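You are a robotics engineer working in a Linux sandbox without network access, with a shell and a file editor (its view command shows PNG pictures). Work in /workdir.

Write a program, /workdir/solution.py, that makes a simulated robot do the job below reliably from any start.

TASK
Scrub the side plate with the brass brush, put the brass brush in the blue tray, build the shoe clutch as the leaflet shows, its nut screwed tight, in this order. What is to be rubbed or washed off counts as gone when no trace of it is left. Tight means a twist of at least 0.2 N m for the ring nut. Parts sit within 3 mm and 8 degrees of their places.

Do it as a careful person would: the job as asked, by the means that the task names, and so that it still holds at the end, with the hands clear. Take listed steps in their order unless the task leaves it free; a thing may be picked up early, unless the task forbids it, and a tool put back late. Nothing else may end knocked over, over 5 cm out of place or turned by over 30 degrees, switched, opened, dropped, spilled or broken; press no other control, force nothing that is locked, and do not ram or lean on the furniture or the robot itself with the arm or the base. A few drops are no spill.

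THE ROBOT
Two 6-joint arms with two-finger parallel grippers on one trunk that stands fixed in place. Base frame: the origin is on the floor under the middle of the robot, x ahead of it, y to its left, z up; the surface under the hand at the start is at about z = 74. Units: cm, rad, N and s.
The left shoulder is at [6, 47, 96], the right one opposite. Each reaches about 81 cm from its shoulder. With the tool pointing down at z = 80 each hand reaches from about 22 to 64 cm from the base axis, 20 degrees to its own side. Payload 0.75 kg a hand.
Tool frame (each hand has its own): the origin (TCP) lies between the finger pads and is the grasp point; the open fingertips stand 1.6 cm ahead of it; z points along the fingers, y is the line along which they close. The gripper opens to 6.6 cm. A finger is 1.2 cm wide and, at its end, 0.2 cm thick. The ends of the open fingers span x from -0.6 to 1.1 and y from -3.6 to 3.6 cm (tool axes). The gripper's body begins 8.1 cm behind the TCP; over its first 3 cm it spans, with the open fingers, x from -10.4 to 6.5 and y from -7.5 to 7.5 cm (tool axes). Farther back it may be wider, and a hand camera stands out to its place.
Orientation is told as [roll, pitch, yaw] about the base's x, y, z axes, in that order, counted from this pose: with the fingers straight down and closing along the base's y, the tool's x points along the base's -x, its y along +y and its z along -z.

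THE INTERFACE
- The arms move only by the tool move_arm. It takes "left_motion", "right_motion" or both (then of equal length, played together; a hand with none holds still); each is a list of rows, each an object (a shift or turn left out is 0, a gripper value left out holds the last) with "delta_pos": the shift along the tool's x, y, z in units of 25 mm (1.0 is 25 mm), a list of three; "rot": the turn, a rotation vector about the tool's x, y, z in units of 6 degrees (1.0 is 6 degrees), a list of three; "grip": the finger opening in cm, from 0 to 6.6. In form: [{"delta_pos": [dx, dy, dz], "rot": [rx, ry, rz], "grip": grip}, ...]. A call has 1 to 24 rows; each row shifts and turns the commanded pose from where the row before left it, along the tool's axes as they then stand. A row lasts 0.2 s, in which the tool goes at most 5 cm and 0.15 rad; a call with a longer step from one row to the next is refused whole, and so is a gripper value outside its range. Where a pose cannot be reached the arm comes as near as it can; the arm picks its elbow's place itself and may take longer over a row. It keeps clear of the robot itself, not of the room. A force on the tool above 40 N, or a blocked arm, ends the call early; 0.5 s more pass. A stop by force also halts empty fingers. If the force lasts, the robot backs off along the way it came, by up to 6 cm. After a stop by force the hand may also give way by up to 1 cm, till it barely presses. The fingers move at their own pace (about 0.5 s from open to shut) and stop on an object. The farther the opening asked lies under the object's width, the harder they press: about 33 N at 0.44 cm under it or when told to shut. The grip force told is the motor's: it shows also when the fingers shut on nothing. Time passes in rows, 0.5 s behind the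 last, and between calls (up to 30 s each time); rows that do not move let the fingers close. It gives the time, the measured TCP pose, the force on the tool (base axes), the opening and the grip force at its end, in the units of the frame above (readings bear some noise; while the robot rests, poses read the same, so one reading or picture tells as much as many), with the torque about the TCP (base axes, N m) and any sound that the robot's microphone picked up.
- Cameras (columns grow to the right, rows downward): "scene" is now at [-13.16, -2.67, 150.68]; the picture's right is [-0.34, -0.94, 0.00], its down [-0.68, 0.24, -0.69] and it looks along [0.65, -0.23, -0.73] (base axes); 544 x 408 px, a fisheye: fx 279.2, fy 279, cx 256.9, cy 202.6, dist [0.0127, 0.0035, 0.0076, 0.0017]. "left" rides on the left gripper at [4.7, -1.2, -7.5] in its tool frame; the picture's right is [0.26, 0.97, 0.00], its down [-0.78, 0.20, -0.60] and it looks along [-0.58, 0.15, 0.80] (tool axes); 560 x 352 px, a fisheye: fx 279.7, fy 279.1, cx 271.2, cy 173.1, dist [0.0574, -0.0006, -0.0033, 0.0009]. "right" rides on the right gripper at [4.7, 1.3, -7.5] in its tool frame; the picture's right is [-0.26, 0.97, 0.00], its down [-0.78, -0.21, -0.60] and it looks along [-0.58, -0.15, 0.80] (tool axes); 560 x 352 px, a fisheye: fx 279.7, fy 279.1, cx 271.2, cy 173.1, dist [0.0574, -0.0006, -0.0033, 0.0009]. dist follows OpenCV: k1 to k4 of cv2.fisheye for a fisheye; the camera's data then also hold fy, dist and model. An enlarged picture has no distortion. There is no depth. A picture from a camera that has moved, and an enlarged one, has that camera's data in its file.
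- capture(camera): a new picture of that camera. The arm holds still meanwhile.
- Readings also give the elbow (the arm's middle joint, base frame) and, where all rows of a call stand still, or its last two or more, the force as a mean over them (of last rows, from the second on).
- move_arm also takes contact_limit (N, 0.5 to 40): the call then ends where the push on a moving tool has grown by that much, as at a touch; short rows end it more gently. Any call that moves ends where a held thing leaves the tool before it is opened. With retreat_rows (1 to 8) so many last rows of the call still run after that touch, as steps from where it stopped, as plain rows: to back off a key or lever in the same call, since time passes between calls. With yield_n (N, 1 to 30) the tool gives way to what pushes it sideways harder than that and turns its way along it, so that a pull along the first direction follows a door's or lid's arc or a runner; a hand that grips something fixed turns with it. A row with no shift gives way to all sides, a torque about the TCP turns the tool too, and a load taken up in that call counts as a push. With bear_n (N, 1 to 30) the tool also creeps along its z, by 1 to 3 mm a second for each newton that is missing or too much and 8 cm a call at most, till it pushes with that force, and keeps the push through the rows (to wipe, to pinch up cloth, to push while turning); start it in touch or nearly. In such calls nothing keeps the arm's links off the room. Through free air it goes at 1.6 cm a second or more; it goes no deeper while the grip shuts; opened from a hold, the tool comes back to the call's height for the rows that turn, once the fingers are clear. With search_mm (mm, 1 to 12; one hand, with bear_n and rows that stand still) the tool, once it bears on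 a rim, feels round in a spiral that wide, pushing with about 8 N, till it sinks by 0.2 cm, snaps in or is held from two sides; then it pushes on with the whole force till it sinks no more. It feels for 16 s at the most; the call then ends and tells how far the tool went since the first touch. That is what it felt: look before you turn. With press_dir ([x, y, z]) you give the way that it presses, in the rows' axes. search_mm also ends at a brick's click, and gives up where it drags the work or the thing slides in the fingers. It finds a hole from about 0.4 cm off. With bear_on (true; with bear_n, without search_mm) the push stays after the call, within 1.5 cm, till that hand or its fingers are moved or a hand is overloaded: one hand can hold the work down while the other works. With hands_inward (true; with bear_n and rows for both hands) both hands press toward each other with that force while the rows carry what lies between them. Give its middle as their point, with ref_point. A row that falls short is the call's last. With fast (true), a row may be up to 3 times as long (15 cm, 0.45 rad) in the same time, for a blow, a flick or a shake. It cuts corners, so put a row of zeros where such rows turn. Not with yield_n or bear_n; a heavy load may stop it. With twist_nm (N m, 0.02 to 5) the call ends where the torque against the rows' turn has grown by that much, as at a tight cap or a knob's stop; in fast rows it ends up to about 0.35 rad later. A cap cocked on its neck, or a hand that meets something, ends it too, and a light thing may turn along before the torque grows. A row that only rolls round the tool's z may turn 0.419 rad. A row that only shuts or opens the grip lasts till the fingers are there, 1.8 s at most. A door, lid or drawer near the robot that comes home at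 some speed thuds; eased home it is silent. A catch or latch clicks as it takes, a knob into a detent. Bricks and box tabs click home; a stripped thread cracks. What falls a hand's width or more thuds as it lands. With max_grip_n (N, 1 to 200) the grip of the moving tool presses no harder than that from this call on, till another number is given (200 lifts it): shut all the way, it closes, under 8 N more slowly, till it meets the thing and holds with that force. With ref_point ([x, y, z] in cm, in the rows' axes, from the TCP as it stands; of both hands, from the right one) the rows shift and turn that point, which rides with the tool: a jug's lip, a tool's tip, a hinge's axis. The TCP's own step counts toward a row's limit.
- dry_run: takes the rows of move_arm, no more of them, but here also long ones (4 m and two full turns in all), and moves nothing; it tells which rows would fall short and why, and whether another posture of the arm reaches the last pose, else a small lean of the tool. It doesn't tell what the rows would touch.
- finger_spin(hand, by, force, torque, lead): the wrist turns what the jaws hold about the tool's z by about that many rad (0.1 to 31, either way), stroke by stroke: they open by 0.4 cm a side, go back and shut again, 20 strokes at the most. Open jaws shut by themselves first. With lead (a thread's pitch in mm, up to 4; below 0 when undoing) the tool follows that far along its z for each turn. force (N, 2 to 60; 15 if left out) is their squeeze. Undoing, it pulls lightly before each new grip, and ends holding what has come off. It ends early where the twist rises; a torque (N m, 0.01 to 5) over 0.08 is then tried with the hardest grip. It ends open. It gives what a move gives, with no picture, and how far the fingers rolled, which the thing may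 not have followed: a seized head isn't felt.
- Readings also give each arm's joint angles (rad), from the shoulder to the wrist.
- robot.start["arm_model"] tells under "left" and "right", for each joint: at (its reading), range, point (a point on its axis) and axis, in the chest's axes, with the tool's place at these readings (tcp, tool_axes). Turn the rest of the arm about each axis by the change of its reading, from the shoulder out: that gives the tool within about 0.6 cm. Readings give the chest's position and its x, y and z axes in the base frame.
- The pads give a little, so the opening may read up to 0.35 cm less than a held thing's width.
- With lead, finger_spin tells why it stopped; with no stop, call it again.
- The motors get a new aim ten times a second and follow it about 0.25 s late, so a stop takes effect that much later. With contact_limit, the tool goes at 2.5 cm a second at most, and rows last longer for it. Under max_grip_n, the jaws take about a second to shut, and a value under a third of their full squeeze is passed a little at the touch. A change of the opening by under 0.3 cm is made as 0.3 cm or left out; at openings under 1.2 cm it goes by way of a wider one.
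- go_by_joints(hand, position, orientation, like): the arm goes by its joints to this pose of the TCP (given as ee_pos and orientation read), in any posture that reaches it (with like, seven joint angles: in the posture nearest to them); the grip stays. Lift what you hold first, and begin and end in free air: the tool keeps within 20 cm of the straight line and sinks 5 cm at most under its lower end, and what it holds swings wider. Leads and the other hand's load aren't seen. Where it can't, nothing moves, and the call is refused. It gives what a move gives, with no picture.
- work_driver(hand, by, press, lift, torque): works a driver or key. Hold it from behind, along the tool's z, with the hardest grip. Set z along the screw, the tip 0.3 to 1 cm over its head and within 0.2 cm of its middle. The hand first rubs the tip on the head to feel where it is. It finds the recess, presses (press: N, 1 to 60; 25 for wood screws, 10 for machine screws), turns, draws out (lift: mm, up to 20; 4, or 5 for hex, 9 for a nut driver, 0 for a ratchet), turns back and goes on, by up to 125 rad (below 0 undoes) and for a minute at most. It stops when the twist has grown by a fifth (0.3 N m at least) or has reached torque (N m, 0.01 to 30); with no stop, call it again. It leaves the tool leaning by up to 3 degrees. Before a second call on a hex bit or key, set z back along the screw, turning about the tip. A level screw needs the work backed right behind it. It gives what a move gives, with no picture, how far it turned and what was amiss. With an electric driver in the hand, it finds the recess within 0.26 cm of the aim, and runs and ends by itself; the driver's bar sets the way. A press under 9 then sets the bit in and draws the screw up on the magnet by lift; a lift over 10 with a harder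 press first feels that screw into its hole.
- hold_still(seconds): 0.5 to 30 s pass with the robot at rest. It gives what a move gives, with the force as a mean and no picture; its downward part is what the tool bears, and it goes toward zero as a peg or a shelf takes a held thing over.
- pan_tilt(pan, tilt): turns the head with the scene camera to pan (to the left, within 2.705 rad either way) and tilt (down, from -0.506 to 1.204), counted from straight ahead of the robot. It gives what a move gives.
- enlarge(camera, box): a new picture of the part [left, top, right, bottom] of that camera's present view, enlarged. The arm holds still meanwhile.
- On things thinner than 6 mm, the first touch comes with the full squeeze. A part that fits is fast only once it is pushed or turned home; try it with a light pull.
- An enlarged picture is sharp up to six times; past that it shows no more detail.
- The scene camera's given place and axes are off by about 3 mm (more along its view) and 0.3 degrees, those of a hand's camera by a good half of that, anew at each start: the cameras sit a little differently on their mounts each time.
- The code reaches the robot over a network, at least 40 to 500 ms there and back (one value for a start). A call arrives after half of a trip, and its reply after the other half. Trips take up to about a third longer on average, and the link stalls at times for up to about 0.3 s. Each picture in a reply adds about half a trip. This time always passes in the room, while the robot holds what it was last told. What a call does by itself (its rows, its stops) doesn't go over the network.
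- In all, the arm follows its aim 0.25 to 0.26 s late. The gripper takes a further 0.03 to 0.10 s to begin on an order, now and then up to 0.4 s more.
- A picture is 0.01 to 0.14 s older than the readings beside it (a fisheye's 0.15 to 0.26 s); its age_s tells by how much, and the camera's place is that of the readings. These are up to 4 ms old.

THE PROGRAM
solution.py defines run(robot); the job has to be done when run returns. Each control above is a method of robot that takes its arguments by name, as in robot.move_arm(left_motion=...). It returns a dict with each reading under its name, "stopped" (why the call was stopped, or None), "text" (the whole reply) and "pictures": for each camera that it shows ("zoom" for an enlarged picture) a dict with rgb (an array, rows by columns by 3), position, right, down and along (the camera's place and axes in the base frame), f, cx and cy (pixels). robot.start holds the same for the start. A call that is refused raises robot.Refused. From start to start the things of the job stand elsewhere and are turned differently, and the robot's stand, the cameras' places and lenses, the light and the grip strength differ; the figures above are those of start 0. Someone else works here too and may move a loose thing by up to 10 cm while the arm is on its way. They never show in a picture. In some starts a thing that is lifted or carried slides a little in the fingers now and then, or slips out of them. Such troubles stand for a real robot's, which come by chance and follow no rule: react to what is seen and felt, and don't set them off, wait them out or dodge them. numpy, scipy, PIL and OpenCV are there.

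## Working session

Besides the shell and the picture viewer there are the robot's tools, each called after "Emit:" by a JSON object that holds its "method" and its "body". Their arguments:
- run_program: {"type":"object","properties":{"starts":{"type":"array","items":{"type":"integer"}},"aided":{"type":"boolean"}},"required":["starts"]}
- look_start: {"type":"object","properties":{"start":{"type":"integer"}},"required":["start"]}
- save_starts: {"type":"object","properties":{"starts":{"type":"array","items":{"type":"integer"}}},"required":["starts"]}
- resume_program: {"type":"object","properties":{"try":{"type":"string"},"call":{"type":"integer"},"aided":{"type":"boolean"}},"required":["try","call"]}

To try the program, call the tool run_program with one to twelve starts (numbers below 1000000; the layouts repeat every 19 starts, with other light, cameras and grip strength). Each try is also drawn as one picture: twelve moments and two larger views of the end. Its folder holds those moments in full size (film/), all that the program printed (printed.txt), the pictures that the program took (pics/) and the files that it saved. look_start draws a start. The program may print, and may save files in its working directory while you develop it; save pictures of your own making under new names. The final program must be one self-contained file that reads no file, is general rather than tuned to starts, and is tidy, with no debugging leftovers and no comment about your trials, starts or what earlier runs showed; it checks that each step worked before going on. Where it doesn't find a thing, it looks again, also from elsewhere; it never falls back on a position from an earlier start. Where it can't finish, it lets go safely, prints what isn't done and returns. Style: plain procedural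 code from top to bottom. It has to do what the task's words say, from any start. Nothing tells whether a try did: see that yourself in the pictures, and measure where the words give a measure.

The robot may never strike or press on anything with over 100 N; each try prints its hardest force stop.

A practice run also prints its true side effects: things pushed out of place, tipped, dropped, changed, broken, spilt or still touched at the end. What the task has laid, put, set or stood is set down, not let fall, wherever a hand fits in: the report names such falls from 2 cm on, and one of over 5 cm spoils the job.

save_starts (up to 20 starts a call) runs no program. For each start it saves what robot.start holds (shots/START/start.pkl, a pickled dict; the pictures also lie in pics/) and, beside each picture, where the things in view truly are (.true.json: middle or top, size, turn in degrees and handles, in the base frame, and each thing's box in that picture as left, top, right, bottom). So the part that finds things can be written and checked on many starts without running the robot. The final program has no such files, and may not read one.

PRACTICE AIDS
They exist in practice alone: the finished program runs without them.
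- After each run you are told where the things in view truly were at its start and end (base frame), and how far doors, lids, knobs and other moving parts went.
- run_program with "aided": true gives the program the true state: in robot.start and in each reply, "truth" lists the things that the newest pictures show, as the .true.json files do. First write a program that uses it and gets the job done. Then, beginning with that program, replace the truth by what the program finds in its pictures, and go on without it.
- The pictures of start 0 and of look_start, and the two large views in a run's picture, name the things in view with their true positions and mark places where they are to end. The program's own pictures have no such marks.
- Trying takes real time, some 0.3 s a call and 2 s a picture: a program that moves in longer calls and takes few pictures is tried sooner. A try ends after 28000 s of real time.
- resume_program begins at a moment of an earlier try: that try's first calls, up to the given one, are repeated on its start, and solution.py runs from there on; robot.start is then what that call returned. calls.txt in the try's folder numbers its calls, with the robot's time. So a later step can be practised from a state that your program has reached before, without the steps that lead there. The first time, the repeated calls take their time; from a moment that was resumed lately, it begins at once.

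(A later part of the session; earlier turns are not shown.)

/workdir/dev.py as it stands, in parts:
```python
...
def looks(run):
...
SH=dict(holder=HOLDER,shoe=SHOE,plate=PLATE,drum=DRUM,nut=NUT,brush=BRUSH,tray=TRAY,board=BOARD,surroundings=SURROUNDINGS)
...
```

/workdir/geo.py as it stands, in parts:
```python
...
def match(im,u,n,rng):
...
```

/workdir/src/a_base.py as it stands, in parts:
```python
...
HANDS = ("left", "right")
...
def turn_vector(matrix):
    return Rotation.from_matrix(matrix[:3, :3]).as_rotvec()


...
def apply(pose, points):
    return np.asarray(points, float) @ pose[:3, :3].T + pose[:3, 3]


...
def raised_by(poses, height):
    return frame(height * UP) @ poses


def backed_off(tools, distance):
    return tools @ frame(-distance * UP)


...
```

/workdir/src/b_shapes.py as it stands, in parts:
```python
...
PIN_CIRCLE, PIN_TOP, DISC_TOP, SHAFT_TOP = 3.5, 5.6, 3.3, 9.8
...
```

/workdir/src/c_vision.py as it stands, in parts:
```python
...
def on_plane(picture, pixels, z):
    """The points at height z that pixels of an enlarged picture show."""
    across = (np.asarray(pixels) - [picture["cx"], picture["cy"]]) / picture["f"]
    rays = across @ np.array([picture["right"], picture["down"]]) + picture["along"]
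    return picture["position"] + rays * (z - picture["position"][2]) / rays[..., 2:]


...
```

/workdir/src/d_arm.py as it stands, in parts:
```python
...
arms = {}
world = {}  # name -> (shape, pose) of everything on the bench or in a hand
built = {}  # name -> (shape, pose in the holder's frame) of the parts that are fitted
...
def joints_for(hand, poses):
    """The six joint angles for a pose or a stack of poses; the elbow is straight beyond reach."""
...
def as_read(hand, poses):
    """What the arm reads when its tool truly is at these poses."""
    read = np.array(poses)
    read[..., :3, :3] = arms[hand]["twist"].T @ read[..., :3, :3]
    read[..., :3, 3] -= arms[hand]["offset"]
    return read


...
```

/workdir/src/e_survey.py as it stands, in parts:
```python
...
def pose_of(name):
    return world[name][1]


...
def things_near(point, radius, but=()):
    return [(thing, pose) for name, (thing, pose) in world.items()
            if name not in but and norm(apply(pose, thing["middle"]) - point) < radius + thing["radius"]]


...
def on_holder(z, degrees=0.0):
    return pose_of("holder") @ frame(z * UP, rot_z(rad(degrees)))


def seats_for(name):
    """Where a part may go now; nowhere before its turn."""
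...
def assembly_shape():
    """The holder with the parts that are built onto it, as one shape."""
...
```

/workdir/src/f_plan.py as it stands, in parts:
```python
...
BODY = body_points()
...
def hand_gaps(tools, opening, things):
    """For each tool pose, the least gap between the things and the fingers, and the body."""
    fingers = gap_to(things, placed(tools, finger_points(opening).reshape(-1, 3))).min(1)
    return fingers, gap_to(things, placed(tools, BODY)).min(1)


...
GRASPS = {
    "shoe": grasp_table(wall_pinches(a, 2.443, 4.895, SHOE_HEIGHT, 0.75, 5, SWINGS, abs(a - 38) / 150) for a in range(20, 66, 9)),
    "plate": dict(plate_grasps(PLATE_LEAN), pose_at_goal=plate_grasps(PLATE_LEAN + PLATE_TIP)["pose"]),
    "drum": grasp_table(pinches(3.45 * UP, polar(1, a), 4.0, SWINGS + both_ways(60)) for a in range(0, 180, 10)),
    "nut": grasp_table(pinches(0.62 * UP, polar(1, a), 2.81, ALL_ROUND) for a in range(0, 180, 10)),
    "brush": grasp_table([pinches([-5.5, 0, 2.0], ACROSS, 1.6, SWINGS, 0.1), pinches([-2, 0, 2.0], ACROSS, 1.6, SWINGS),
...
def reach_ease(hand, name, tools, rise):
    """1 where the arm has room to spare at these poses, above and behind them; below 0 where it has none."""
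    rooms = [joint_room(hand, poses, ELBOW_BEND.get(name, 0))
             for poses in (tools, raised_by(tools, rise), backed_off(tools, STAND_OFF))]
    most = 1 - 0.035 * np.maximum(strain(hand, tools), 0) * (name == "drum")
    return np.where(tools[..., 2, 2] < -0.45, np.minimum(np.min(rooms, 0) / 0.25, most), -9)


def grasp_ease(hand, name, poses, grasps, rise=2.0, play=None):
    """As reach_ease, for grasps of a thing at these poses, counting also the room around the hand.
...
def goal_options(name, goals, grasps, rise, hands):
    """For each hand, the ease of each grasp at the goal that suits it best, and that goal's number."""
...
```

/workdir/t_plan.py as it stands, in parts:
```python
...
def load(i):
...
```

View /workdir/runs/014_start41/film.png

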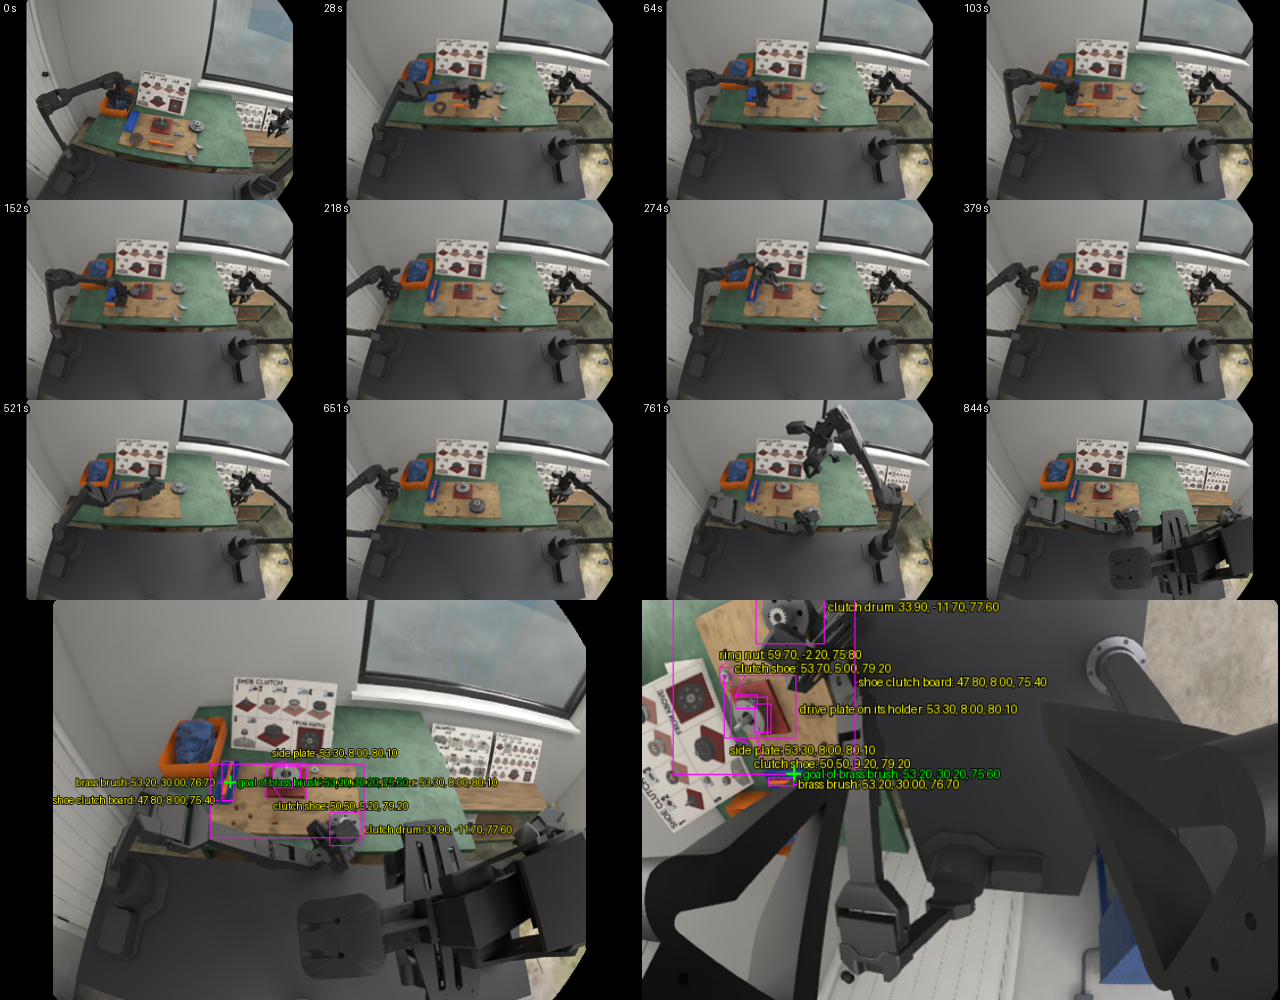

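```bash
cd /workdir && sed -n '438,452p' runs/014_start41/calls.txt | cut -c1-260; ls runs/014_start41 runs/014_start41/pics | head -20; grep -E "^\[4(49|5[0-9]|6[0-9]) " runs/014_start41/log.txt | cut -c1-260 | head -30
```

```text
438 674.7 s move_arm
439 677.5 s move_arm
440 680.6 s move_arm
441 681.0 s enlarge
442 683.1 s move_arm
443 685.6 s move_arm
444 687.6 s move_arm
445 689.4 s move_arm
446 690.3 s move_arm
447 691.9 s move_arm
448 693.8 s move_arm
449 695.8 s move_arm
450 696.8 s move_arm
451 697.7 s move_arm
452 699.3 s move_arm
runs/014_start41:
calls.txt
film
film.png
log.txt
looks.pkl
pics
printed.txt
solution.py

runs/014_start41/pics:
000_left.json
000_left.png
000_right.json
000_right.png
000_scene.json
000_scene.png
003_right.json
003_right.png
006_scene.json
[449 696]   ! move_arm None left hand out of reach, approached as far as the arm can: row 1 (row 1: the arm can't take that pose from this posture; short by 0.0 cm and 0.087 rad)
[450 697]   ! move_arm None left hand out of reach, approached as far as the arm can: row 1 (row 1: the arm would meet the robot's body; short by 2.8 cm and 0.052 rad)
[450 697]   move l 3 to [26.17 -6.73 84.82] by [-2.2   1.9   2.45] err [ 2.14 -1.69 -2.29] dq 30* 110 -119 -6 1 35* F [5. 5. 2.] w6.15 e1.38 s1 tz-0.18 g0.0 STOP
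[450 697] free_hand right
[450 697] let_go right 0.8
[452 699]   move r 3 to [ 37.85  -2.94 100.32] by [-0.69 -0.81  3.83] err [-1.46  0.79 -0.05] dq 30 -2 4 2 5 -3 F [ 2.  2. -6.] w6.60 e1.02 s-1 tz0.01 g0.0 
[453 701]   ! move_arm None left hand out of reach, approached as far as the arm can: row 1 (row 1: the arm would meet the robot's body; short by 2.5 cm and 0.122 rad)
[453 701]   move l 18 to [28. 44. 98.] by [-0.32 52.46 15.41] err [  0.31 -52.48 -15.38] dq -1247* 1128 -646 1684 -765 -1753* F [6. 3. 1.] w6.15 e1.38 s1 tz-0.32 g0.0 STOP
[453 701] free_hand left
[453 701] let_go left 0.8
[455 703]   ! move_arm None left hand out of reach, approached as far as the arm can: row 1 (row 1: the arm would meet the robot's body; short by 2.6 cm and 0.122 rad)
[455 703]   move l 3 to [26.05 -6.64 85.07] by [-2.26  1.86  2.42] err [ 2.27 -1.88 -2.4 ] dq 41* 109 -117 18 -28 11* F [5. 2. 2.] w6.60 e1.38 s1 tz-0.24 g0.0 STOP
[455 703] free_hand right
[455 703] let_go right 0.8
[457 705]   move r 3 to [ 35.71  -2.95 104.34] by [-0.66 -0.83  3.84] err [-1.37  0.64 -0.09] dq 26 -2 5 6 6 -3 F [ 2.  2. -5.] w6.60 e0.96 s-2 tz0.00 g0.2 
[458 707]   ! move_arm None left hand out of reach, approached as far as the arm can: row 1 (row 1: the arm would meet the robot's body; short by 2.4 cm and 0.122 rad)
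[458 707]   move l 18 to [28. 44. 98.] by [-0.3  52.55 15.32] err [  0.28 -52.56 -15.3 ] dq -1248* 1128 -650 1678 -763 -1746* F [5. 2. 1.] w6.60 e1.38 s1 tz-0.20 g0.1 STOP
[458 707] free_hand left
[458 707] let_go left 0.8
[460 709]   ! move_arm None left hand out of reach, approached as far as the arm can: row 1 (row 1: the arm would meet the robot's body; short by 2.6 cm and 0.122 rad)
[460 709]   move l 3 to [26.01 -6.71 85.12] by [-2.26  1.85  2.42] err [ 2.26 -1.85 -2.41] dq 41* 108 -115 21 -31 9* F [5. 2. 1.] w6.60 e1.38 s1 tz-0.17 g0.1 STOP
[460 709] free_hand right
[460 709] let_go right 0.8
[462 711]   move r 3 to [ 33.75  -3.14 108.32] by [-0.61 -0.84  3.84] err [-1.55  0.46 -0.08] dq 33 -13 21 -6 -2 -1 F [ 1.  2. -6.] w6.60 e0.88 s-3 tz0.03 g0.2 
[463 712]   ! move_arm None left hand out of reach, approached as far as the arm can: row 1 (row 1: the arm would meet the robot's body; short by 2.4 cm and 0.122 rad)
[463 712]   move l 18 to [28. 44. 98.] by [-0.23 52.59 15.27] err [  0.22 -52.6  -15.27] dq -1249* 1128 -649 1683 -763 -1750* F [5. 1. 2.] w6.60 e1.38 s1 tz-0.18 g0.0 STOP
[463 712] free_hand left
[463 712] let_go left 0.8
[465 714]   ! move_arm None left hand out of reach, approached as far as the arm can: row 1 (row 1: the arm would meet the robot's body; short by 2.6 cm and 0.122 rad)
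[465 714]   move l 3 to [25.96 -6.74 85.16] by [-2.26  1.86  2.42] err [ 2.25 -1.87 -2.41] dq 41* 108 -115 20 -30 9* F [4. 1. 2.] w6.60 e1.38 s1 tz-0.13 g0.0 STOP
```

```bash
cd /workdir && python3 -c "
from dev import *
L=looks('014_start41')
for n in [k for k in L if 420<k<460]:
    a=L[n]['state']['arms']; print(n,L[n]['camera'],joints_for('left',a['left']['read']),backed_off(a['left']['read'],20)[:3,3])
s=pickle.load(open('shots/0/start.pkl','rb')); print(s['arm_model']['left'])
"; grep -h "meet the robot" runs/01*/log.txt | cut -c1-170 | awk '{$1="";$2="";print}' | sort | uniq -c | sort -rn | head; grep -l "meet the robot" runs/01*/log.txt
```

```text
423 left [-1.19  0.86  1.54  1.69  0.53 -2.19] [22.01  6.57 93.75]
425 left [-1.12  0.87  1.55  1.77  0.48 -2.24] [24.88  8.11 93.34]
427 left [-1.11  0.94  1.47  1.79  0.46 -2.25] [25.8   6.83 91.96]
429 left [-1.11  0.93  1.47  1.79  0.46 -2.23] [25.81  6.84 92.08]
431 left [-1.11  0.93  1.47  1.81  0.46 -2.26] [25.9   6.91 92.14]
434 left [-1.11  0.85  1.49  1.62  0.44 -2.05] [25.98  7.11 95.3 ]
436 right [-1.1   0.85  1.5   1.61  0.44 -2.07] [26.24  7.49 95.22]
437 right [-1.1   0.85  1.5   1.61  0.44 -2.07] [26.24  7.49 95.22]
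441 left [-1.12  0.93  1.29  1.41  0.51 -2.  ] [27.28  3.54 96.32]
{'at': [0.69569, 0.07505, 0.0, 1.54706, 0.00052, 1.53484, 0.69167], 'range': [[-3.05433, 3.05433], [-1.81514, 1.22173], [0.0, 0.0], [0.03491, 3.10669], [-3.05433, 3.05433], [-1.8326, 2.19911], [-3.05433, 3.05433]], 'point': [[6.0, 47.0, -4.81], [6.0, 47.0, 0.0], [6.0, 47.0, 0.0], [12.28, 41.75, 29.47], [27.62, 28.95, 28.44], [35.28, 22.55, 27.93], [35.15, 22.65, 17.46]], 'axis': [[0.0, 0.0, -1.0], [0.6409, 0.7676, 0.0], [0.0, 0.0, 0.0], [0.6409, 0.7676, 0.0], [-0.7666, 0.6401, 0.0513], [0.6409, 0.7676, -0.0005], [0.0121, -0.0094, 0.9999]], 'slides': [False, False, False, False, False, False, False], 'tcp': [35.05, 22.74, 7.96], 'tool_axes': [[-0.9999, 0.0032, 0.0113], [0.0033, 1.0, 0.0093], [-0.0113, 0.0094, -0.9999]]}
     17   ! move_arm None left hand out of reach, approached as far as the arm can: row 1 (row 1: the arm would meet the robot's body; short by 2.6 cm and 0.122 rad)
     13   ! move_arm None left hand out of reach, approached as far as the arm can: row 1 (row 1: the arm would meet the robot's body; short by 2.5 cm and 0.122 rad)
     12   ! move_arm None left hand out of reach, approached as far as the arm can: row 1 (row 1: the arm would meet the robot's body; short by 2.4 cm and 0.122 rad)
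      9   ! move_arm None left hand out of reach, approached as far as the arm can: row 1 (row 1: the arm would meet the robot's body; short by 2.7 cm and 0.122 rad)
      4   ! move_arm None left hand out of reach, approached as far as the arm can: row 1 (row 1: the arm would meet the robot's body; short by 2.3 cm and 0.122 rad)
      3   ! move_arm None right hand out of reach, approached as far as the arm can: row 1 (row 1: the arm would meet the robot's body; short by 1.0 cm and 0.017 rad)
      2   ! move_arm None right hand out of reach, approached as far as the arm can: row 1 (row 1: the arm would meet the robot's body; short by 0.5 cm and 0.017 rad)
      1   ! move_arm None right hand out of reach, approached as far as the arm can: row 21 (row 21: the arm would meet the robot's body; short by 2.6 cm and 0.017 rad)
      1   ! move_arm None right hand out of reach, approached as far as the arm can: row 2 (row 2: the arm would meet the robot's body; short by 1.5 cm and 0.07 rad)
      1   ! move_arm None right hand out of reach, approached as far as the arm can: row 2 (row 2: the arm would meet the robot's body; short by 1.3 cm and 0.0 rad)
runs/010_start13/log.txt
runs/010_start16/log.txt
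runs/010_start2/log.txt
runs/010_start3/log.txt
runs/010_start7/log.txt
runs/011_start33/log.txt
runs/014_start41/log.txt
runs/014_start52/log.txt
```

```bash
cd /workdir && cat > t_trunk.py <<'EOF'
from dev import *
import re
for run in "010_start13 010_start16 010_start2 010_start3 010_start7 011_start33 014_start41 014_start52".split():
    L=looks(run); seen=0
    for line in open(f'runs/{run}/log.txt'):
        if "meet the robot" in line:
            n=int(re.match(r'\[(\d+)',line).group(1)); h='left' if 'left hand' in line else 'right'
            if n+1 in L:
                a=L[n+1]['state']['arms'][h]; T=a['read']; P=apply(T,BODY); W=backed_off(T,20)[:3,3]
                print(run,n,h,'tcp',T[:3,3],'wrist',W,'q',joints_for(h,T),' minx by z<:',[(z,round(P[P[:,2]<z][:,0].min(),1)) for z in (86,88,90,92,95) if (P[:,2]<z).any()])
            elif seen<2: seen+=1; print(run,n,h,line[60:200].strip())
EOF
python3 t_trunk.py | sed 's/np.float64//g' | cut -c1-260; python3 -c "
from dev import *
L=looks('014_start41'); P=[r['pic'] for r in L.values() if r['camera']=='scene'][0]
print(P['position'],P['f']);cv2.imwrite('v/a.png',P['rgb'][...,::-1])
col=P['rgb'][:,272].astype(int); 
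for v in range(300,420,4): print(v,col[v],[on_plane(P,np.array([272,v]),z)[0].round(1) for z in (80,85,88)])
" | sed 's/np.float64//g' | awk 'NR==1||NR>8&&NR<24'
```

```text
010_start13 230 right hed as far as the arm can: row 14 (row 14: the arm would meet the robot's body; short by 0.4 cm and 0.052 rad)
010_start13 232 right hed as far as the arm can: row 1 (row 1: the arm would meet the robot's body; short by 0.7 cm and 0.035 rad)
010_start16 144 left ed as far as the arm can: row 16 (row 16: the arm would meet the robot's body; short by 0.7 cm and 0.017 rad)
010_start16 146 left ed as far as the arm can: row 2 (row 2: the arm would meet the robot's body; short by 1.4 cm and 0.0 rad)
010_start2 60 right tcp [26.7   2.02 77.69] wrist [22.05  3.51 97.08] q [ 1.26  1.05  1.01 -0.28  1.1   2.48]  minx by z<: [(86, (17.0)), (88, (16.3)), (90, (16.3)), (92, (16.3)), (95, (16.3))]
010_start2 62 right tcp [26.69  1.99 77.64] wrist [22.04  3.48 97.03] q [ 1.26  1.05  1.01 -0.28  1.1   2.48]  minx by z<: [(86, (17.0)), (88, (16.3)), (90, (16.3)), (92, (16.3)), (95, (16.3))]
010_start2 64 right tcp [26.65  1.96 77.59] wrist [21.98  3.49 96.98] q [ 1.26  1.05  1.01 -0.28  1.1   2.48]  minx by z<: [(86, (16.9)), (88, (16.3)), (90, (16.3)), (92, (16.3)), (95, (16.3))]
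010_start2 80 right tcp [25.86  1.39 78.16] wrist [22.16 -1.94 97.53] q [ 1.23  0.89  1.32 -0.18  0.72 -0.74]  minx by z<: [(86, (16.5)), (88, (16.0)), (90, (16.0)), (92, (16.0)), (95, (16.0))]
010_start2 82 right tcp [25.9   1.27 77.83] wrist [22.15 -1.93 97.21] q [ 1.23  0.89  1.32 -0.19  0.72 -0.74]  minx by z<: [(86, (16.5)), (88, (16.0)), (90, (16.0)), (92, (16.0)), (95, (16.0))]
010_start2 84 right tcp [25.86  1.24 77.7 ] wrist [22.13 -1.92 97.09] q [ 1.23  0.9   1.32 -0.19  0.72 -0.74]  minx by z<: [(86, (16.5)), (88, (16.0)), (90, (16.0)), (92, (16.0)), (95, (16.0))]
010_start2 166 right tcp [26.03  2.69 78.23] wrist [20.59  3.02 97.47] q [ 1.29  1.01  1.07 -0.32  1.02 -0.61]  minx by z<: [(86, (16.1)), (88, (15.3)), (90, (15.3)), (92, (15.3)), (95, (15.3))]
010_start2 168 right tcp [26.02  2.77 78.05] wrist [20.42  2.94 97.25] q [ 1.29  1.01  1.08 -0.33  1.   -0.59]  minx by z<: [(86, (16.0)), (88, (15.2)), (90, (15.2)), (92, (15.2)), (95, (15.2))]
010_start2 170 right tcp [26.02  2.76 78.04] wrist [20.42  2.93 97.24] q [ 1.29  1.01  1.08 -0.33  1.   -0.59]  minx by z<: [(86, (16.0)), (88, (15.2)), (90, (15.2)), (92, (15.2)), (95, (15.2))]
010_start3 230 right tcp [ 28.59 -13.21  78.63] wrist [ 20.19 -12.38  96.76] q [ 1.18  0.66  1.81 -0.71  0.67 -2.07]  minx by z<: [(86, (16.3)), (88, (14.2)), (90, (14.2)), (92, (14.2)), (95, (14.2))]
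010_start3 232 right tcp [ 28.58 -13.24  78.51] wrist [ 20.19 -12.35  96.64] q [ 1.18  0.66  1.81 -0.71  0.67 -2.07]  minx by z<: [(86, (16.3)), (88, (14.2)), (90, (14.2)), (92, (14.2)), (95, (14.2))]
010_start3 234 right tcp [ 28.56 -13.24  78.46] wrist [ 20.22 -12.36  96.62] q [ 1.18  0.66  1.81 -0.71  0.67 -2.07]  minx by z<: [(86, (16.3)), (88, (14.2)), (90, (14.2)), (92, (14.2)), (95, (14.2))]
010_start7 287 right tcp [ 30.19 -21.2   77.28] wrist [ 24.37 -19.77  96.36] q [ 0.98  0.58  2.   -0.58  0.54 -1.4 ]  minx by z<: [(86, (17.6)), (88, (16.2)), (90, (16.2)), (92, (16.2)), (95, (16.2))]
011_start33 236 left ed as far as the arm can: row 11 (row 11: the arm would meet the robot's body; short by 1.5 cm and 0.087 rad)
014_start41 280 right tcp [ 28.54 -13.44  78.3 ] wrist [ 20.22 -12.47  96.46] q [ 1.18  0.66  1.81 -0.71  0.67 -2.08]  minx by z<: [(86, (16.3)), (88, (14.2)), (90, (14.2)), (92, (14.2)), (95, (14.2))]
014_start41 282 right tcp [ 28.55 -13.43  78.28] wrist [ 20.23 -12.46  96.44] q [ 1.18  0.67  1.81 -0.71  0.67 -2.08]  minx by z<: [(86, (16.3)), (88, (14.3)), (90, (14.3)), (92, (14.3)), (95, (14.3))]
014_start41 284 right tcp [ 28.56 -13.41  78.25] wrist [ 20.24 -12.44  96.41] q [ 1.18  0.67  1.81 -0.71  0.67 -2.08]  minx by z<: [(86, (16.3)), (88, (14.3)), (90, (14.3)), (92, (14.3)), (95, (14.3))]
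014_start41 448 left ed as far as the arm can: row 2 (row 2: the arm would meet the robot's body; short by 2.5 cm and 0.105 rad)
014_start41 450 left ed as far as the arm can: row 1 (row 1: the arm would meet the robot's body; short by 2.8 cm and 0.052 rad)
014_start52 397 left ed as far as the arm can: row 10 (row 10: the arm would meet the robot's body; short by 1.4 cm and 0.087 rad)
014_start52 464 right hed as far as the arm can: row 21 (row 21: the arm would meet the robot's body; short by 2.6 cm and 0.017 rad)
[-13.15   0.23 150.01] 526.8
328 [161 133 102] [(29.1), (26.1), (24.3)]
332 [57 47 30] [(28.4), (25.4), (23.7)]
336 [63 77 65] [(27.7), (24.8), (23.0)]
340 [ 80 101  86] [(27.0), (24.2), (22.4)]
344 [ 87 108  93] [(26.3), (23.5), (21.8)]
348 [ 90 114  96] [(25.7), (22.9), (21.2)]
352 [ 93 115  97] [(25.0), (22.3), (20.6)]
356 [ 93 118  98] [(24.3), (21.6), (20.0)]
360 [ 96 115 100] [(23.7), (21.0), (19.5)]
364 [36 47 37] [(23.0), (20.4), (18.9)]
368 [39 43 37] [(22.4), (19.8), (18.3)]
372 [26  2  2] [(21.7), (19.2), (17.7)]
376 [31  0  0] [(21.1), (18.6), (17.2)]
380 [54 19 15] [(20.5), (18.1), (16.6)]
384 [39 28 20] [(19.9), (17.5), (16.1)]
```

```bash
cd /workdir && grep -nE "FAILED STEP|OK |STOP|plan_move .*merit|plan_hand.*merit|-> take|-> survey" runs/014_start44/log.txt | cut -c1-300 | sed -n 6,44p
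```

```text
56:[40 49]    -> take w 1.22 of 1.3 in hand d [-0.08 -0.16  0.12] r [-0.  -1.1 -0. ] cpu1.7
66:[46 61]    -> plan_move left merit 1.44 p11>p5 to [43.89  5.2  77.3 ] yaw 90 goal True cpu0.0
86:[58 77]    -> take w 1.24 of 1.3 in hand d [-0.02 -0.2  -0.06] r [ 0.1 -0.   0.7] cpu1.5
234:[155 264] OK scrub_plate
248:[164 280] OK stow_brush
251:[171 287]    -> survey {'board': ([53.8, -7.2, 75.2], 0), 'holder': ([59.4, -7.3, 79.2], 0), 'tray': ([59.5, 15.1, 76.1], 0), 'brush': ([60.2, 15.0, 77.0], 3), 'shoe 1': ([50.1, -19.7, 76.0], 2), 'shoe 2': ([51.7, -31.7, 76.0], 2), 'shoe 3': ([41.1, -26.4, 76.0], 2), 'plate': ([44.0, 7.5, 76.7],
255:[171 287]    -> plan_move right merit 1.35 p39>p40 to [59.41 -7.3  79.1 ] yaw 120 goal True cpu0.2
262:[173 293] FAILED STEP fit_next_part Failed('the shoe 1 is not where it was seen')
269:[181 299]    -> survey {'board': ([53.8, -7.2, 75.2], 0), 'holder': ([59.4, -7.3, 79.2], 0), 'tray': ([59.5, 15.1, 76.1], 0), 'shoe 2': ([51.7, -31.7, 76.0], 2), 'shoe 3': ([41.1, -26.4, 76.0], 2), 'plate': ([44.0, 7.5, 76.7], 1), 'drum': ([62.0, -28.4, 78.1], 1), 'nut': ([63.9, 4.1, 75.8], 1), 
273:[181 299]    -> plan_move right merit 1.35 p39>p40 to [59.41 -7.3  79.1 ] yaw 120 goal True cpu0.2
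292:[194 316]    -> take w 2.51 of 2.6 in hand d [ 0.14 -0.02  0.13] r [ 0.2 -0.1 -2.9] cpu0.6
326:[207 329] OK fit_next_part
329:[213 333]    -> survey {'board': ([53.8, -7.2, 75.2], 0), 'holder': ([59.4, -7.3, 79.2], 0), 'tray': ([59.5, 15.1, 76.1], 0), 'brush': ([60.3, 14.9, 77.1], 5), 'shoe 2': ([51.7, -31.7, 76.0], 2), 'shoe 3': ([41.1, -26.4, 76.0], 2), 'plate': ([44.0, 7.5, 76.7], 1), 'drum': ([62.0, -28.4, 78.1], 1
333:[213 333]    -> plan_move right merit 0.86 p6>p5 to [ 53.85 -27.93  75.2 ] yaw 165 goal False cpu0.9
352:[226 346]    -> take w 2.48 of 2.6 in hand d [ 0.11 -0.03  0.1 ] r [ 2.2 -0.2 -0.6] cpu0.7
361:[232 355]    -> plan_move right merit 1.29 p40>p40 to [59.42 -7.31 79.1 ] yaw -120 goal True cpu0.1
374:[242 369]    -> take w 2.54 of 2.6 in hand d [-0.14  0.07  0.05] r [-2.9 -0.3  0.3] cpu0.6
433:[265 395] OK fit_next_part
436:[272 399]    -> survey {'board': ([53.8, -7.2, 75.2], 0), 'holder': ([59.4, -7.3, 79.2], 0), 'tray': ([59.5, 15.1, 76.1], 0), 'brush': ([60.3, 14.9, 77.1], 5), 'shoe 3': ([41.1, -26.4, 76.0], 2), 'plate': ([44.0, 7.5, 76.7], 1), 'drum': ([62.0, -28.4, 78.1], 1), 'nut': ([63.9, 4.1, 75.8], 1)} cp
440:[272 399]    -> plan_move right merit -0.07 p4>p5 to [ 38.22 -18.75  75.2 ] yaw -0 goal False cpu0.9
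459:[285 413]    -> take w 2.48 of 2.6 in hand d [0.09 0.05 0.03] r [-1.6 -0.4  0.5] cpu0.6
468:[291 420]    -> plan_move right merit -0.06 p5>p5 to [ 38.22 -18.75  75.2 ] yaw -0 goal False cpu0.9
481:[300 428]    -> take w 2.48 of 2.6 in hand d [ 0.13  0.07 -0.15] r [-3.3  0.2  1.2] cpu0.4
490:[306 436]    -> plan_move right merit -0.06 p5>p5 to [ 38.22 -18.75  75.2 ] yaw -0 goal False cpu0.8
503:[316 449]    -> take w 2.5 of 2.6 in hand d [-0.08 -0.04 -0.24] r [4.6 0.1 3.4] cpu0.4
512:[322 456]    -> plan_move right merit -0.06 p24>p24 to [ 38.22 -18.75  75.2 ] yaw -0 goal False cpu0.8
525:[331 464]    -> take w 2.53 of 2.6 in hand d [-0.17 -0.02 -0.01] r [3.  0.1 1.5] cpu0.4
534:[337 472] FAILED STEP fit_next_part Failed('the shoe 3 was set down and taken again to no avail')
541:[346 477]    -> survey {'board': ([53.8, -7.2, 75.2], 0), 'holder': ([59.4, -7.3, 79.2], 0), 'tray': ([59.5, 15.1, 76.1], 0), 'brush': ([60.3, 14.9, 77.1], 5), 'shoe 3': ([41.0, -17.0, 76.0], 1), 'plate': ([44.0, 7.5, 76.7], 1), 'drum': ([62.0, -28.4, 78.1], 1), 'nut': ([63.9, 4.1, 75.8], 1)} cp
545:[346 477]    -> plan_move right merit -0.06 p23>p24 to [ 38.22 -18.75  75.2 ] yaw -0 goal False cpu0.8
558:[355 490]    -> take w 2.53 of 2.6 in hand d [ 0.09  0.02 -0.11] r [-0.3 -0.3  2.9] cpu0.4
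567:[361 496]    -> plan_move right merit -0.08 p47>p47 to [ 38.22 -18.75  75.2 ] yaw -0 goal False cpu0.8
580:[371 511]    -> take w 2.59 of 2.6 in hand d [-0.12 -0.   -0.09] r [ 1.5 -1.7 -3.4] cpu0.6
589:[377 518]    -> plan_move right merit -0.08 p47>p47 to [ 38.22 -18.75  75.2 ] yaw -0 goal False cpu0.8
602:[387 533]    -> take w 2.54 of 2.6 in hand d [0.05 0.05 0.07] r [ 0.4 -0.2  2.4] cpu0.6
611:[393 539]    -> plan_move right merit -0.08 p24f>p24f to [ 38.22 -18.75  75.2 ] yaw -0 goal False cpu0.9
624:[402 550]    -> take w 2.56 of 2.6 in hand d [ 0.19  0.04 -0.03] r [-0.8  0.1  0.9] cpu0.5
633:[408 557] FAILED STEP fit_next_part Failed('the shoe 3 was set down and taken again to no avail')
640:[417 564]    -> survey {'board': ([53.8, -7.2, 75.2], 0), 'holder': ([59.4, -7.3, 79.2], 0), 'tray': ([59.5, 15.1, 76.1], 0), 'brush': ([60.3, 14.9, 77.1], 5), 'shoe 3': ([41.2, -17.2, 76.0], 1), 'plate': ([44.0, 7.5, 76.8], 1), 'drum': ([62.0, -28.4, 78.1], 1), 'nut': ([63.9, 4.1, 75.8], 1)} cp
```

```bash
cd /workdir && grep -nE "FAILED STEP|OK |STOP|plan_move .*merit|plan_hand.*merit|-> take" runs/014_start55/log.txt | cut -c1-200 | sed -n 3,34p
```

```text
34:[29 35]    -> plan_move left merit 1.45 p10>p5 to [40.09 12.62 77.35] yaw 0 goal True cpu0.0
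50:[38 43]    -> take w 1.22 of 1.3 in hand d [ 0.01  0.03 -0.09] r [0.  0.4 0.4] cpu1.0
173:[119 198] OK scrub_plate
187:[128 212] OK stow_brush
194:[137 218]    -> plan_move right merit 1.26 p48>p47 to [57.71 -1.91 79.1 ] yaw 120 goal True cpu0.2
210:[148 232]    -> take w 2.59 of 2.6 in hand d [-0.08 -0.01 -0.05] r [ 0.7 -1.1 -2.3] cpu0.5
264:[169 252] OK fit_next_part
271:[176 255]    -> plan_move right merit 1.12 p54>p40 to [57.79 -1.88 79.1 ] yaw -120 goal True cpu0.1
290:[189 270]    -> take w 2.52 of 2.6 in hand d [0.07 0.05 0.16] r [-0.5 -0.3  1.2] cpu0.6
329:[205 289] OK fit_next_part
335:[212 292]    -> plan_move left merit 1.16 p21>p21 to [57.63 20.21 75.65] yaw 180 goal True cpu0.1
355:[223 305]    -> take w 1.25 of 1.3 in hand d [ 0.04 -0.03  0.  ] r [-0.1  0.1 -0.2] cpu2.0
368:[231 314] OK stow_brush
375:[238 316]    -> plan_move right merit 0.43 p5>p5 to [ 36.28 -15.13  75.2 ] yaw -15 goal False cpu0.9
388:[247 327]    -> take w 2.5 of 2.6 in hand d [ 0.07  0.04 -0.07] r [-0.1 -1.6  1.3] cpu0.4
397:[253 338]    -> plan_move left merit 0.76 p47>p47 to [57.79 -1.89 79.1 ] yaw 0 goal True cpu1.1
414:[265 354]    -> take w 2.5 of 2.6 in hand d [ 0.24 -0.01 -0.  ] r [-1.8 -0.5 -1.6] cpu0.6
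463:[284 374] OK fit_next_part
470:[290 378]    -> plan_move left merit 0.07 p0>p0 to [42.46 12.77 76.6 ] yaw 75 goal False cpu0.9
484:[300 390]    -> take w 2.9 of 3.0 in hand d [ 0.16  0.   -0.39] r [ 0.1  0.4 -0.7] cpu0.4
493:[306 398]    -> plan_move left merit 0.07 p0>p0 to [42.46 12.77 76.6 ] yaw 75 goal False cpu0.9
508:[316 406]    -> take w 2.9 of 3.0 in hand d [-0.74 -0.08 -0.78] r [ 0.4 -0.3 13.5] cpu0.4
517:[322 413]    -> plan_move left merit 0.07 p0>p0 to [42.46 12.77 76.6 ] yaw 75 goal False cpu0.8
532:[332 427]    -> take w 2.81 of 3.0 in hand d [-0.79  0.15 -0.88] r [ -0.1  -0.2 -13.4] cpu0.5
541:[338 433]    -> plan_move left merit 0.07 p0>p0 to [42.46 12.77 76.6 ] yaw 75 goal False cpu0.8
555:[349 448]    -> take w 2.9 of 3.0 in hand d [ 0.12  0.02 -0.73] r [-2.   0.7 -1.5] cpu0.5
564:[355 454] FAILED STEP fit_next_part Failed('the plate was set down and taken again to no avail')
575:[363 460]    -> plan_move left merit 0.06 p0>p0 to [42.46 12.77 76.6 ] yaw 45 goal False cpu0.8
589:[373 473]    -> take w 2.88 of 3.0 in hand d [ 0.1   0.05 -0.73] r [-0.1 -0.5  1.7] cpu0.4
598:[379 479]    -> plan_move left merit 0.06 p0>p0 to [42.46 12.77 76.6 ] yaw 45 goal False cpu0.8
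612:[389 488]    -> take w 2.88 of 3.0 in hand d [ 0.12  0.04 -0.7 ] r [ 0.3 -0.1  1.5] cpu0.4
621:[395 494]    -> plan_move left merit 0.06 p0>p0 to [42.46 12.77 76.6 ] yaw 45 goal False cpu0.8
```

```bash
cd /workdir && cat > t_state.py <<'EOF'
from dev import *
import dev
def restore(run,n):
    L=looks(run); n=max(k for k in L if k<=n); st=L[n]['state']
    world.clear(); built.clear(); arms.clear(); arms.update(st['arms'])
    built.update({k:(SH[t],p) for k,(t,p) in st['built'].items()})
    world.update({k:(SH[t],p) for k,(t,p) in st['world'].items()}); world['holder']=(assembly_shape(),pose_of('holder'))
    for a in arms.values(): a['tried']=[]
    return L
def explain(name,goals,grasps,rise,top=3):
    F=goal_options(name,goals,grasps,rise,HANDS); G=grasps.get('pose_at_goal',grasps['pose'])
    for h in HANDS:
        e,g=F[h]; print(h,'offset',arms[h]['offset'],'twist',np.degrees(turn_vector(arms[h]['twist'])).round(1))
        here=grasp_ease(h,name,pose_of(name),grasps)
        for k in np.argsort(grasps['cost']-e)[:top]:
            T=goals[g[k]]@G[k]; f,b=hand_gaps(T[None],grasps['width'][k]+.15,things_near(O,np.inf,but=[name]))
            print(f"  k{k} goal{g[k]} ease {e[k]:.2f} here {here[k]:.2f} cost {grasps['cost'][k]:.2f} reach {reach_ease(h,name,T,rise):.2f} p{np.degrees(np.arccos(-T[2,2])):.0f} fing {f[0]:.2f} body {b[0]:.1f}",*[joints_for(h,as_read(h,x))[[1,2,4]] for x in (T,raised_by(T,rise),backed_off(T,4.5))])
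EOF
python3 -c "
from t_state import *
restore('014_start44',274); print(pose_of('holder')[:3,3])
explain('shoe 3',[raised_by(s,.6) for s in seats_for('shoe 3')],GRASPS['shoe'],3.0,4)
restore('014_start55',292); print(pose_of('holder')[:3,3])
explain('plate',[on_holder(SHAFT_TOP+1,a) for a in (0,120,240)],GRASPS['plate'],.5,6)
"; grep -h "hand [lr] off" runs/014_start44/log.txt | awk 'NR%9==1' | head -14 | cut -c1-90; grep -h "hand [lr] off" runs/014_start55/log.txt | awk 'NR%7==1' | head -14 | cut -c1-90
```

```text
[59.43 -7.28 75.2 ]
left offset [ 0.08 -0.02  0.07] twist [-0.4 -0.5 -0.5]
  k104 goal0 ease -0.04 here -2.72 cost 0.28 reach -0.04 p54 fing 0.20 body 3.0 [1.41 0.43 0.39] [1.35 0.44 0.43] [1.17 0.83 0.25]
  k130 goal0 ease -0.06 here -2.74 cost 0.34 reach -0.06 p54 fing 0.20 body 3.0 [1.41 0.42 0.48] [1.35 0.43 0.52] [1.18 0.81 0.38]
  k105 goal0 ease -0.91 here -2.79 cost 0.38 reach -0.19 p54 fing -0.17 body 1.8 [1.43 0.4  0.4 ] [1.37 0.42 0.44] [1.18 0.81 0.25]
  k131 goal0 ease -0.91 here -2.81 cost 0.44 reach -0.27 p54 fing -0.17 body 1.8 [1.44 0.38 0.49] [1.38 0.4  0.53] [1.19 0.79 0.39]
right offset [0.87 0.62 0.25] twist [ 0.7 -1.8  0.1]
  k65 goal0 ease -9.00 here 1.00 cost 0.00 reach -0.91 p5 fing -0.11 body 2.7 [1.5  0.   1.76] [1.46 0.   1.8 ] [1.44 0.   1.82]
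  k64 goal0 ease -9.00 here 1.00 cost 0.00 reach -0.91 p5 fing -0.11 body 1.5 [1.5  0.   1.76] [1.46 0.   1.8 ] [1.44 0.   1.82]
  k62 goal0 ease -9.00 here 1.00 cost 0.01 reach -0.95 p13 fing -0.04 body 2.9 [1.5  0.   1.76] [1.46 0.   1.8 ] [1.44 0.   1.82]
  k67 goal0 ease -9.00 here 1.00 cost 0.01 reach -0.96 p13 fing -0.04 body 1.2 [1.51 0.   1.77] [1.46 0.   1.81] [1.45 0.   1.83]
[57.8  -1.89 75.2 ]
left offset [-0.45  0.31  0.13] twist [ 1.1 -0.7 -2.1]
  k135 goal0 ease 0.27 here 0.43 cost 0.73 reach 0.27 p39 fing 0.76 body 6.3 [1.22 0.49 0.77] [1.21 0.48 0.78] [1.03 0.74 0.71]
  k255 goal2 ease 0.27 here -1.95 cost 0.73 reach 0.27 p39 fing 0.76 body 6.3 [1.22 0.49 0.77] [1.21 0.48 0.78] [1.03 0.74 0.71]
  k15 goal1 ease 0.27 here 1.00 cost 0.73 reach 0.27 p39 fing 0.76 body 6.3 [1.22 0.49 0.77] [1.21 0.48 0.78] [1.03 0.74 0.71]
  k259 goal2 ease 0.62 here -2.12 cost 1.11 reach 0.62 p43 fing 0.76 body 6.1 [1.15 0.66 0.58] [1.14 0.66 0.59] [0.97 0.89 0.53]
  k19 goal1 ease 0.62 here 1.00 cost 1.11 reach 0.62 p43 fing 0.76 body 6.1 [1.15 0.66 0.58] [1.14 0.66 0.59] [0.97 0.89 0.53]
  k139 goal0 ease 0.62 here 0.53 cost 1.11 reach 0.62 p43 fing 0.76 body 6.1 [1.15 0.66 0.58] [1.14 0.66 0.59] [0.97 0.89 0.53]
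right offset [-0.32  0.26 -0.18] twist [-3.8 -0.9  0.8]
  k227 goal0 ease -0.11 here -1.63 cost 0.06 reach -0.11 p30 fing 0.76 body 6.7 [1.27 0.31 1.28] [1.27 0.3  1.29] [1.16 0.39 1.32]
  k107 goal1 ease -0.11 here -1.59 cost 0.06 reach -0.11 p30 fing 0.76 body 6.7 [1.27 0.31 1.28] [1.27 0.3  1.29] [1.16 0.39 1.32]
  k347 goal2 ease -0.11 here -1.75 cost 0.06 reach -0.11 p30 fing 0.76 body 6.7 [1.27 0.31 1.28] [1.27 0.3  1.29] [1.16 0.39 1.32]
  k106 goal1 ease -0.10 here -1.62 cost 0.16 reach -0.10 p30 fing 0.76 body 6.5 [1.27 0.32 1.27] [1.27 0.3  1.29] [1.17 0.39 1.31]
  k226 goal0 ease -0.10 here -1.67 cost 0.16 reach -0.10 p30 fing 0.76 body 6.5 [1.27 0.32 1.27] [1.27 0.3  1.29] [1.17 0.39 1.31]
  k346 goal2 ease -0.10 here -1.79 cost 0.16 reach -0.10 p30 fing 0.76 body 6.5 [1.27 0.32 1.27] [1.27 0.3  1.29] [1.17 0.39 1.31]
[15 16]     hand r off [ 0.    0.   -0.47] twist [0. 0. 0.] band [ 6. 30. 16.  8. 12.  8.]
[53 73]     hand l off [ 0.    0.   -0.09] twist [0. 0. 0.] band [ 5. 34. 12.  8.  9.  8.]
[101 161]     hand l off [ 0.31 -0.04 -0.27] twist [-1.2 -1.5 -0. ] band [ 5. 28. 12.  7. 
[149 250]     hand l off [ 0.58  0.3  -0.19] twist [-0.4 -1.1 -0. ] band [ 4. 32. 17.  7. 
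[200 323]     hand r off [ 0.72  0.17 -0.28] twist [-0.7 -0.2 -0.9] band [ 4. 29. 12.  5. 
[237 365]     hand r off [0.64 0.16 0.31] twist [-0.8 -0.  -0.8] band [ 5. 30. 12.  5.  8.
[258 389]     hand r off [0.86 0.56 0.25] twist [ 0.7 -1.8 -0.1] band [ 5. 30. 12.  5. 10.
[295 424]     hand r off [ 0.87  0.62 -0.04] twist [ 0.7 -1.8  0.1] band [ 5. 28. 15.  7. 
[350 485]     hand r off [ 0.87  0.62 -0.43] twist [ 0.7 -1.8  0.1] band [ 4. 33. 14.  7. 
[397 546]     hand r off [0.87 0.62 0.17] twist [ 0.7 -1.8  0.1] band [ 4. 32. 14.  5.  7.
[453 613]     hand r off [0.87 0.62 0.12] twist [ 0.7 -1.8  0.1] band [ 4. 31. 16.  6.  9.
[499 661]     hand r off [ 0.87  0.62 -0.21] twist [ 0.7 -1.8  0.1] band [ 5. 35. 14.  6. 
[536 704]     hand r off [ 0.87  0.62 -0.75] twist [ 0.7 -1.8  0.1] band [ 3. 30. 12.  5. 
[581 750]     hand r off [ 0.87  0.62 -0.03] twist [ 0.7 -1.8  0.1] band [ 5. 32. 11.  6. 
[15 15]     hand l off [0.   0.   0.73] twist [0. 0. 0.] band [ 6. 30. 16.  8. 12.  8.]
[42 48]     hand l off [-0.76 -0.11  0.36] twist [-1.4  0.6  0. ] band [ 7. 27. 17.  7. 14
[83 128]     hand l off [-0.66 -0.17  0.25] twist [-1.2  1.  -0. ] band [ 6. 31. 15.  6. 1
[139 224]     hand r off [ 0.    0.   -0.54] twist [0. 0. 0.] band [ 6. 30. 16.  8. 12.  8
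[156 239]     hand r off [-1.38  0.83 -1.02] twist [-3.2  0.8  3.8] band [ 6. 29. 15.  8. 
[180 263]     hand r off [-1.45  0.85 -0.44] twist [-2.9  0.6  3.8] band [ 5. 29. 13.  8. 
[198 283]     hand r off [-0.33  0.25 -0.27] twist [-3.8 -0.9  0.7] band [ 5. 30. 12.  7. 
[225 307]     hand l off [-0.24  0.42  0.11] twist [-1.9  1.4 -3.2] band [ 4. 32. 11.  6. 
[262 351]     hand l off [-0.24  0.42  0.14] twist [-1.9  1.4 -3.2] band [ 4. 28. 11.  5. 
[279 370]     hand l off [-0.43  0.29  0.15] twist [ 1.1 -0.8 -2.3] band [ 4. 28. 11.  7. 
[312 402]     hand l off [-0.45  0.31  0.27] twist [ 1.1 -0.7 -2.1] band [ 4. 32. 16.  6. 
[365 466]     hand l off [-0.45  0.31  0.02] twist [ 1.1 -0.7 -2.1] band [ 3. 31. 11.  5. 
[400 503]     hand l off [-0.45  0.31  0.03] twist [ 1.1 -0.7 -2.1] band [ 3. 35. 18.  5. 
[443 548]     hand l off [-0.45  0.31 -0.15] twist [ 1.1 -0.7 -2.1] band [ 4. 33. 16.  5. 
```

```bash
cd /workdir && grep -E "FAILED STEP|OK |STOP|plan_move .*merit" runs/010_start6/log.txt | cut -c1-200 | sed -n 6,30p; grep -h "short by" runs/01*/log.txt | grep -v "robot's body" | sed 's/.*hand out of reach//; s/short by.*//; s/row [0-9]*//g' | sort | uniq -c
```

```text
[161 267]    -> plan_move left merit 1.16 p18>p21 to [58.27 15.25 75.65] yaw 180 goal True cpu0.1
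[182 294] OK stow_brush
[189 297]    -> plan_move right merit 1.31 p40>p40 to [58.32 -6.97 79.1 ] yaw 120 goal True cpu0.2
[215 325] OK fit_next_part
[221 329]    -> plan_move right merit 0.86 p5>p5 to [ 52.41 -26.84  75.2 ] yaw 180 goal False cpu0.8
[236 349]    -> plan_move right merit 1.29 p40>p40 to [58.35 -6.94 79.1 ] yaw -120 goal True cpu0.1
[265 386] OK fit_next_part
[272 389]    -> plan_move right merit 0.13 p4>p5 to [ 39.27 -20.16  75.2 ] yaw -15 goal False cpu0.8
[287 409]    -> plan_move left merit 0.37 p47>p47 to [58.45 -6.86 79.1 ] yaw -1 goal True cpu0.9
[290 418] FAILED STEP fit_next_part Failed('the shoe 3 is not where it was seen')
[299 426]    -> plan_move left merit 0.34 p54>p54 to [58.45 -6.86 79.1 ] yaw -1 goal True cpu1.0
[312 445] FAILED STEP fit_next_part Failed('the shoe 3 lies so in the hand that its place is out of reach')
[314 450]   move l 13 to [ 43.81 -11.08  80.91] by [-17.06  -7.06  -2.34] err [16.53  7.26  2.94] dq 245* 126* -157 -1205* -62 845* F [-8.  9.  8.] w2.52 e0.74 tz0.19 STOP
[328 466]    -> plan_move left merit 0.31 p54>p54 to [58.45 -6.86 79.1 ] yaw -1 goal True cpu1.0
[356 501] OK fit_next_part
[362 505]    -> plan_move right merit 0.77 p49>p48 to [58.45 -6.87 80.45] yaw -1 goal True cpu0.7
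[370 518]   move r 6 to [40.86  9.92 80.08] by [0.  0.  2.5] err [-0.03  0.03 -0.57] dq 3 13* 0* -34 -4 39 F [-2. -3.  3.] w0.00 e0.96 tz-0.26 STOP
[370 518] FAILED STEP fit_next_part Failed('the plate has slipped out of the right hand')
[377 526]    -> plan_move right merit 0.71 p35>p35 to [58.45 -6.87 80.45] yaw -1 goal True cpu0.7
[415 576] FAILED STEP fit_next_part Failed('the plate is not clear to see in the right hand')
[417 580]   move r 16 to [43.74  4.27 80.09] by [-12.17  12.67  -7.08] err [ 12.   -12.4    8.58] dq -160* 66* -418* -282* 655* 851* F [-6. -9.  1.] w0.65 e0.59 tz0.00 STOP
[427 594]    -> plan_move right merit 1.01 p50>p48 to [58.07 -7.2  80.45] yaw -1 goal True cpu0.9
[437 612]   move r 23 to [54.55 -3.72 88.21] by [ 9.85 -6.65  8.55] err [-9.64  4.49  2.49] dq -135* -228* 209* 1242 -124* -1696 F [6. 6. 2.] w0.00 e0.96 tz0.10 STOP
[437 612] FAILED STEP fit_next_part Failed('the plate has slipped out of the right hand')
[445 619]    -> plan_move right merit 0.74 p35>p48 to [58.12 -7.19 80.45] yaw -1 goal True cpu0.9
      1 , approached as far as the arm can:  (: joint 2 at its end (1 is at the shoulder); 
      8 , approached as far as the arm can:  (: joint 5 at its end (1 is at the shoulder); 
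      4 , approached as far as the arm can:  (: the arm can't take that pose from this posture; 
      5 , approached as far as the arm can:  (: the arm would meet the other arm; 
```

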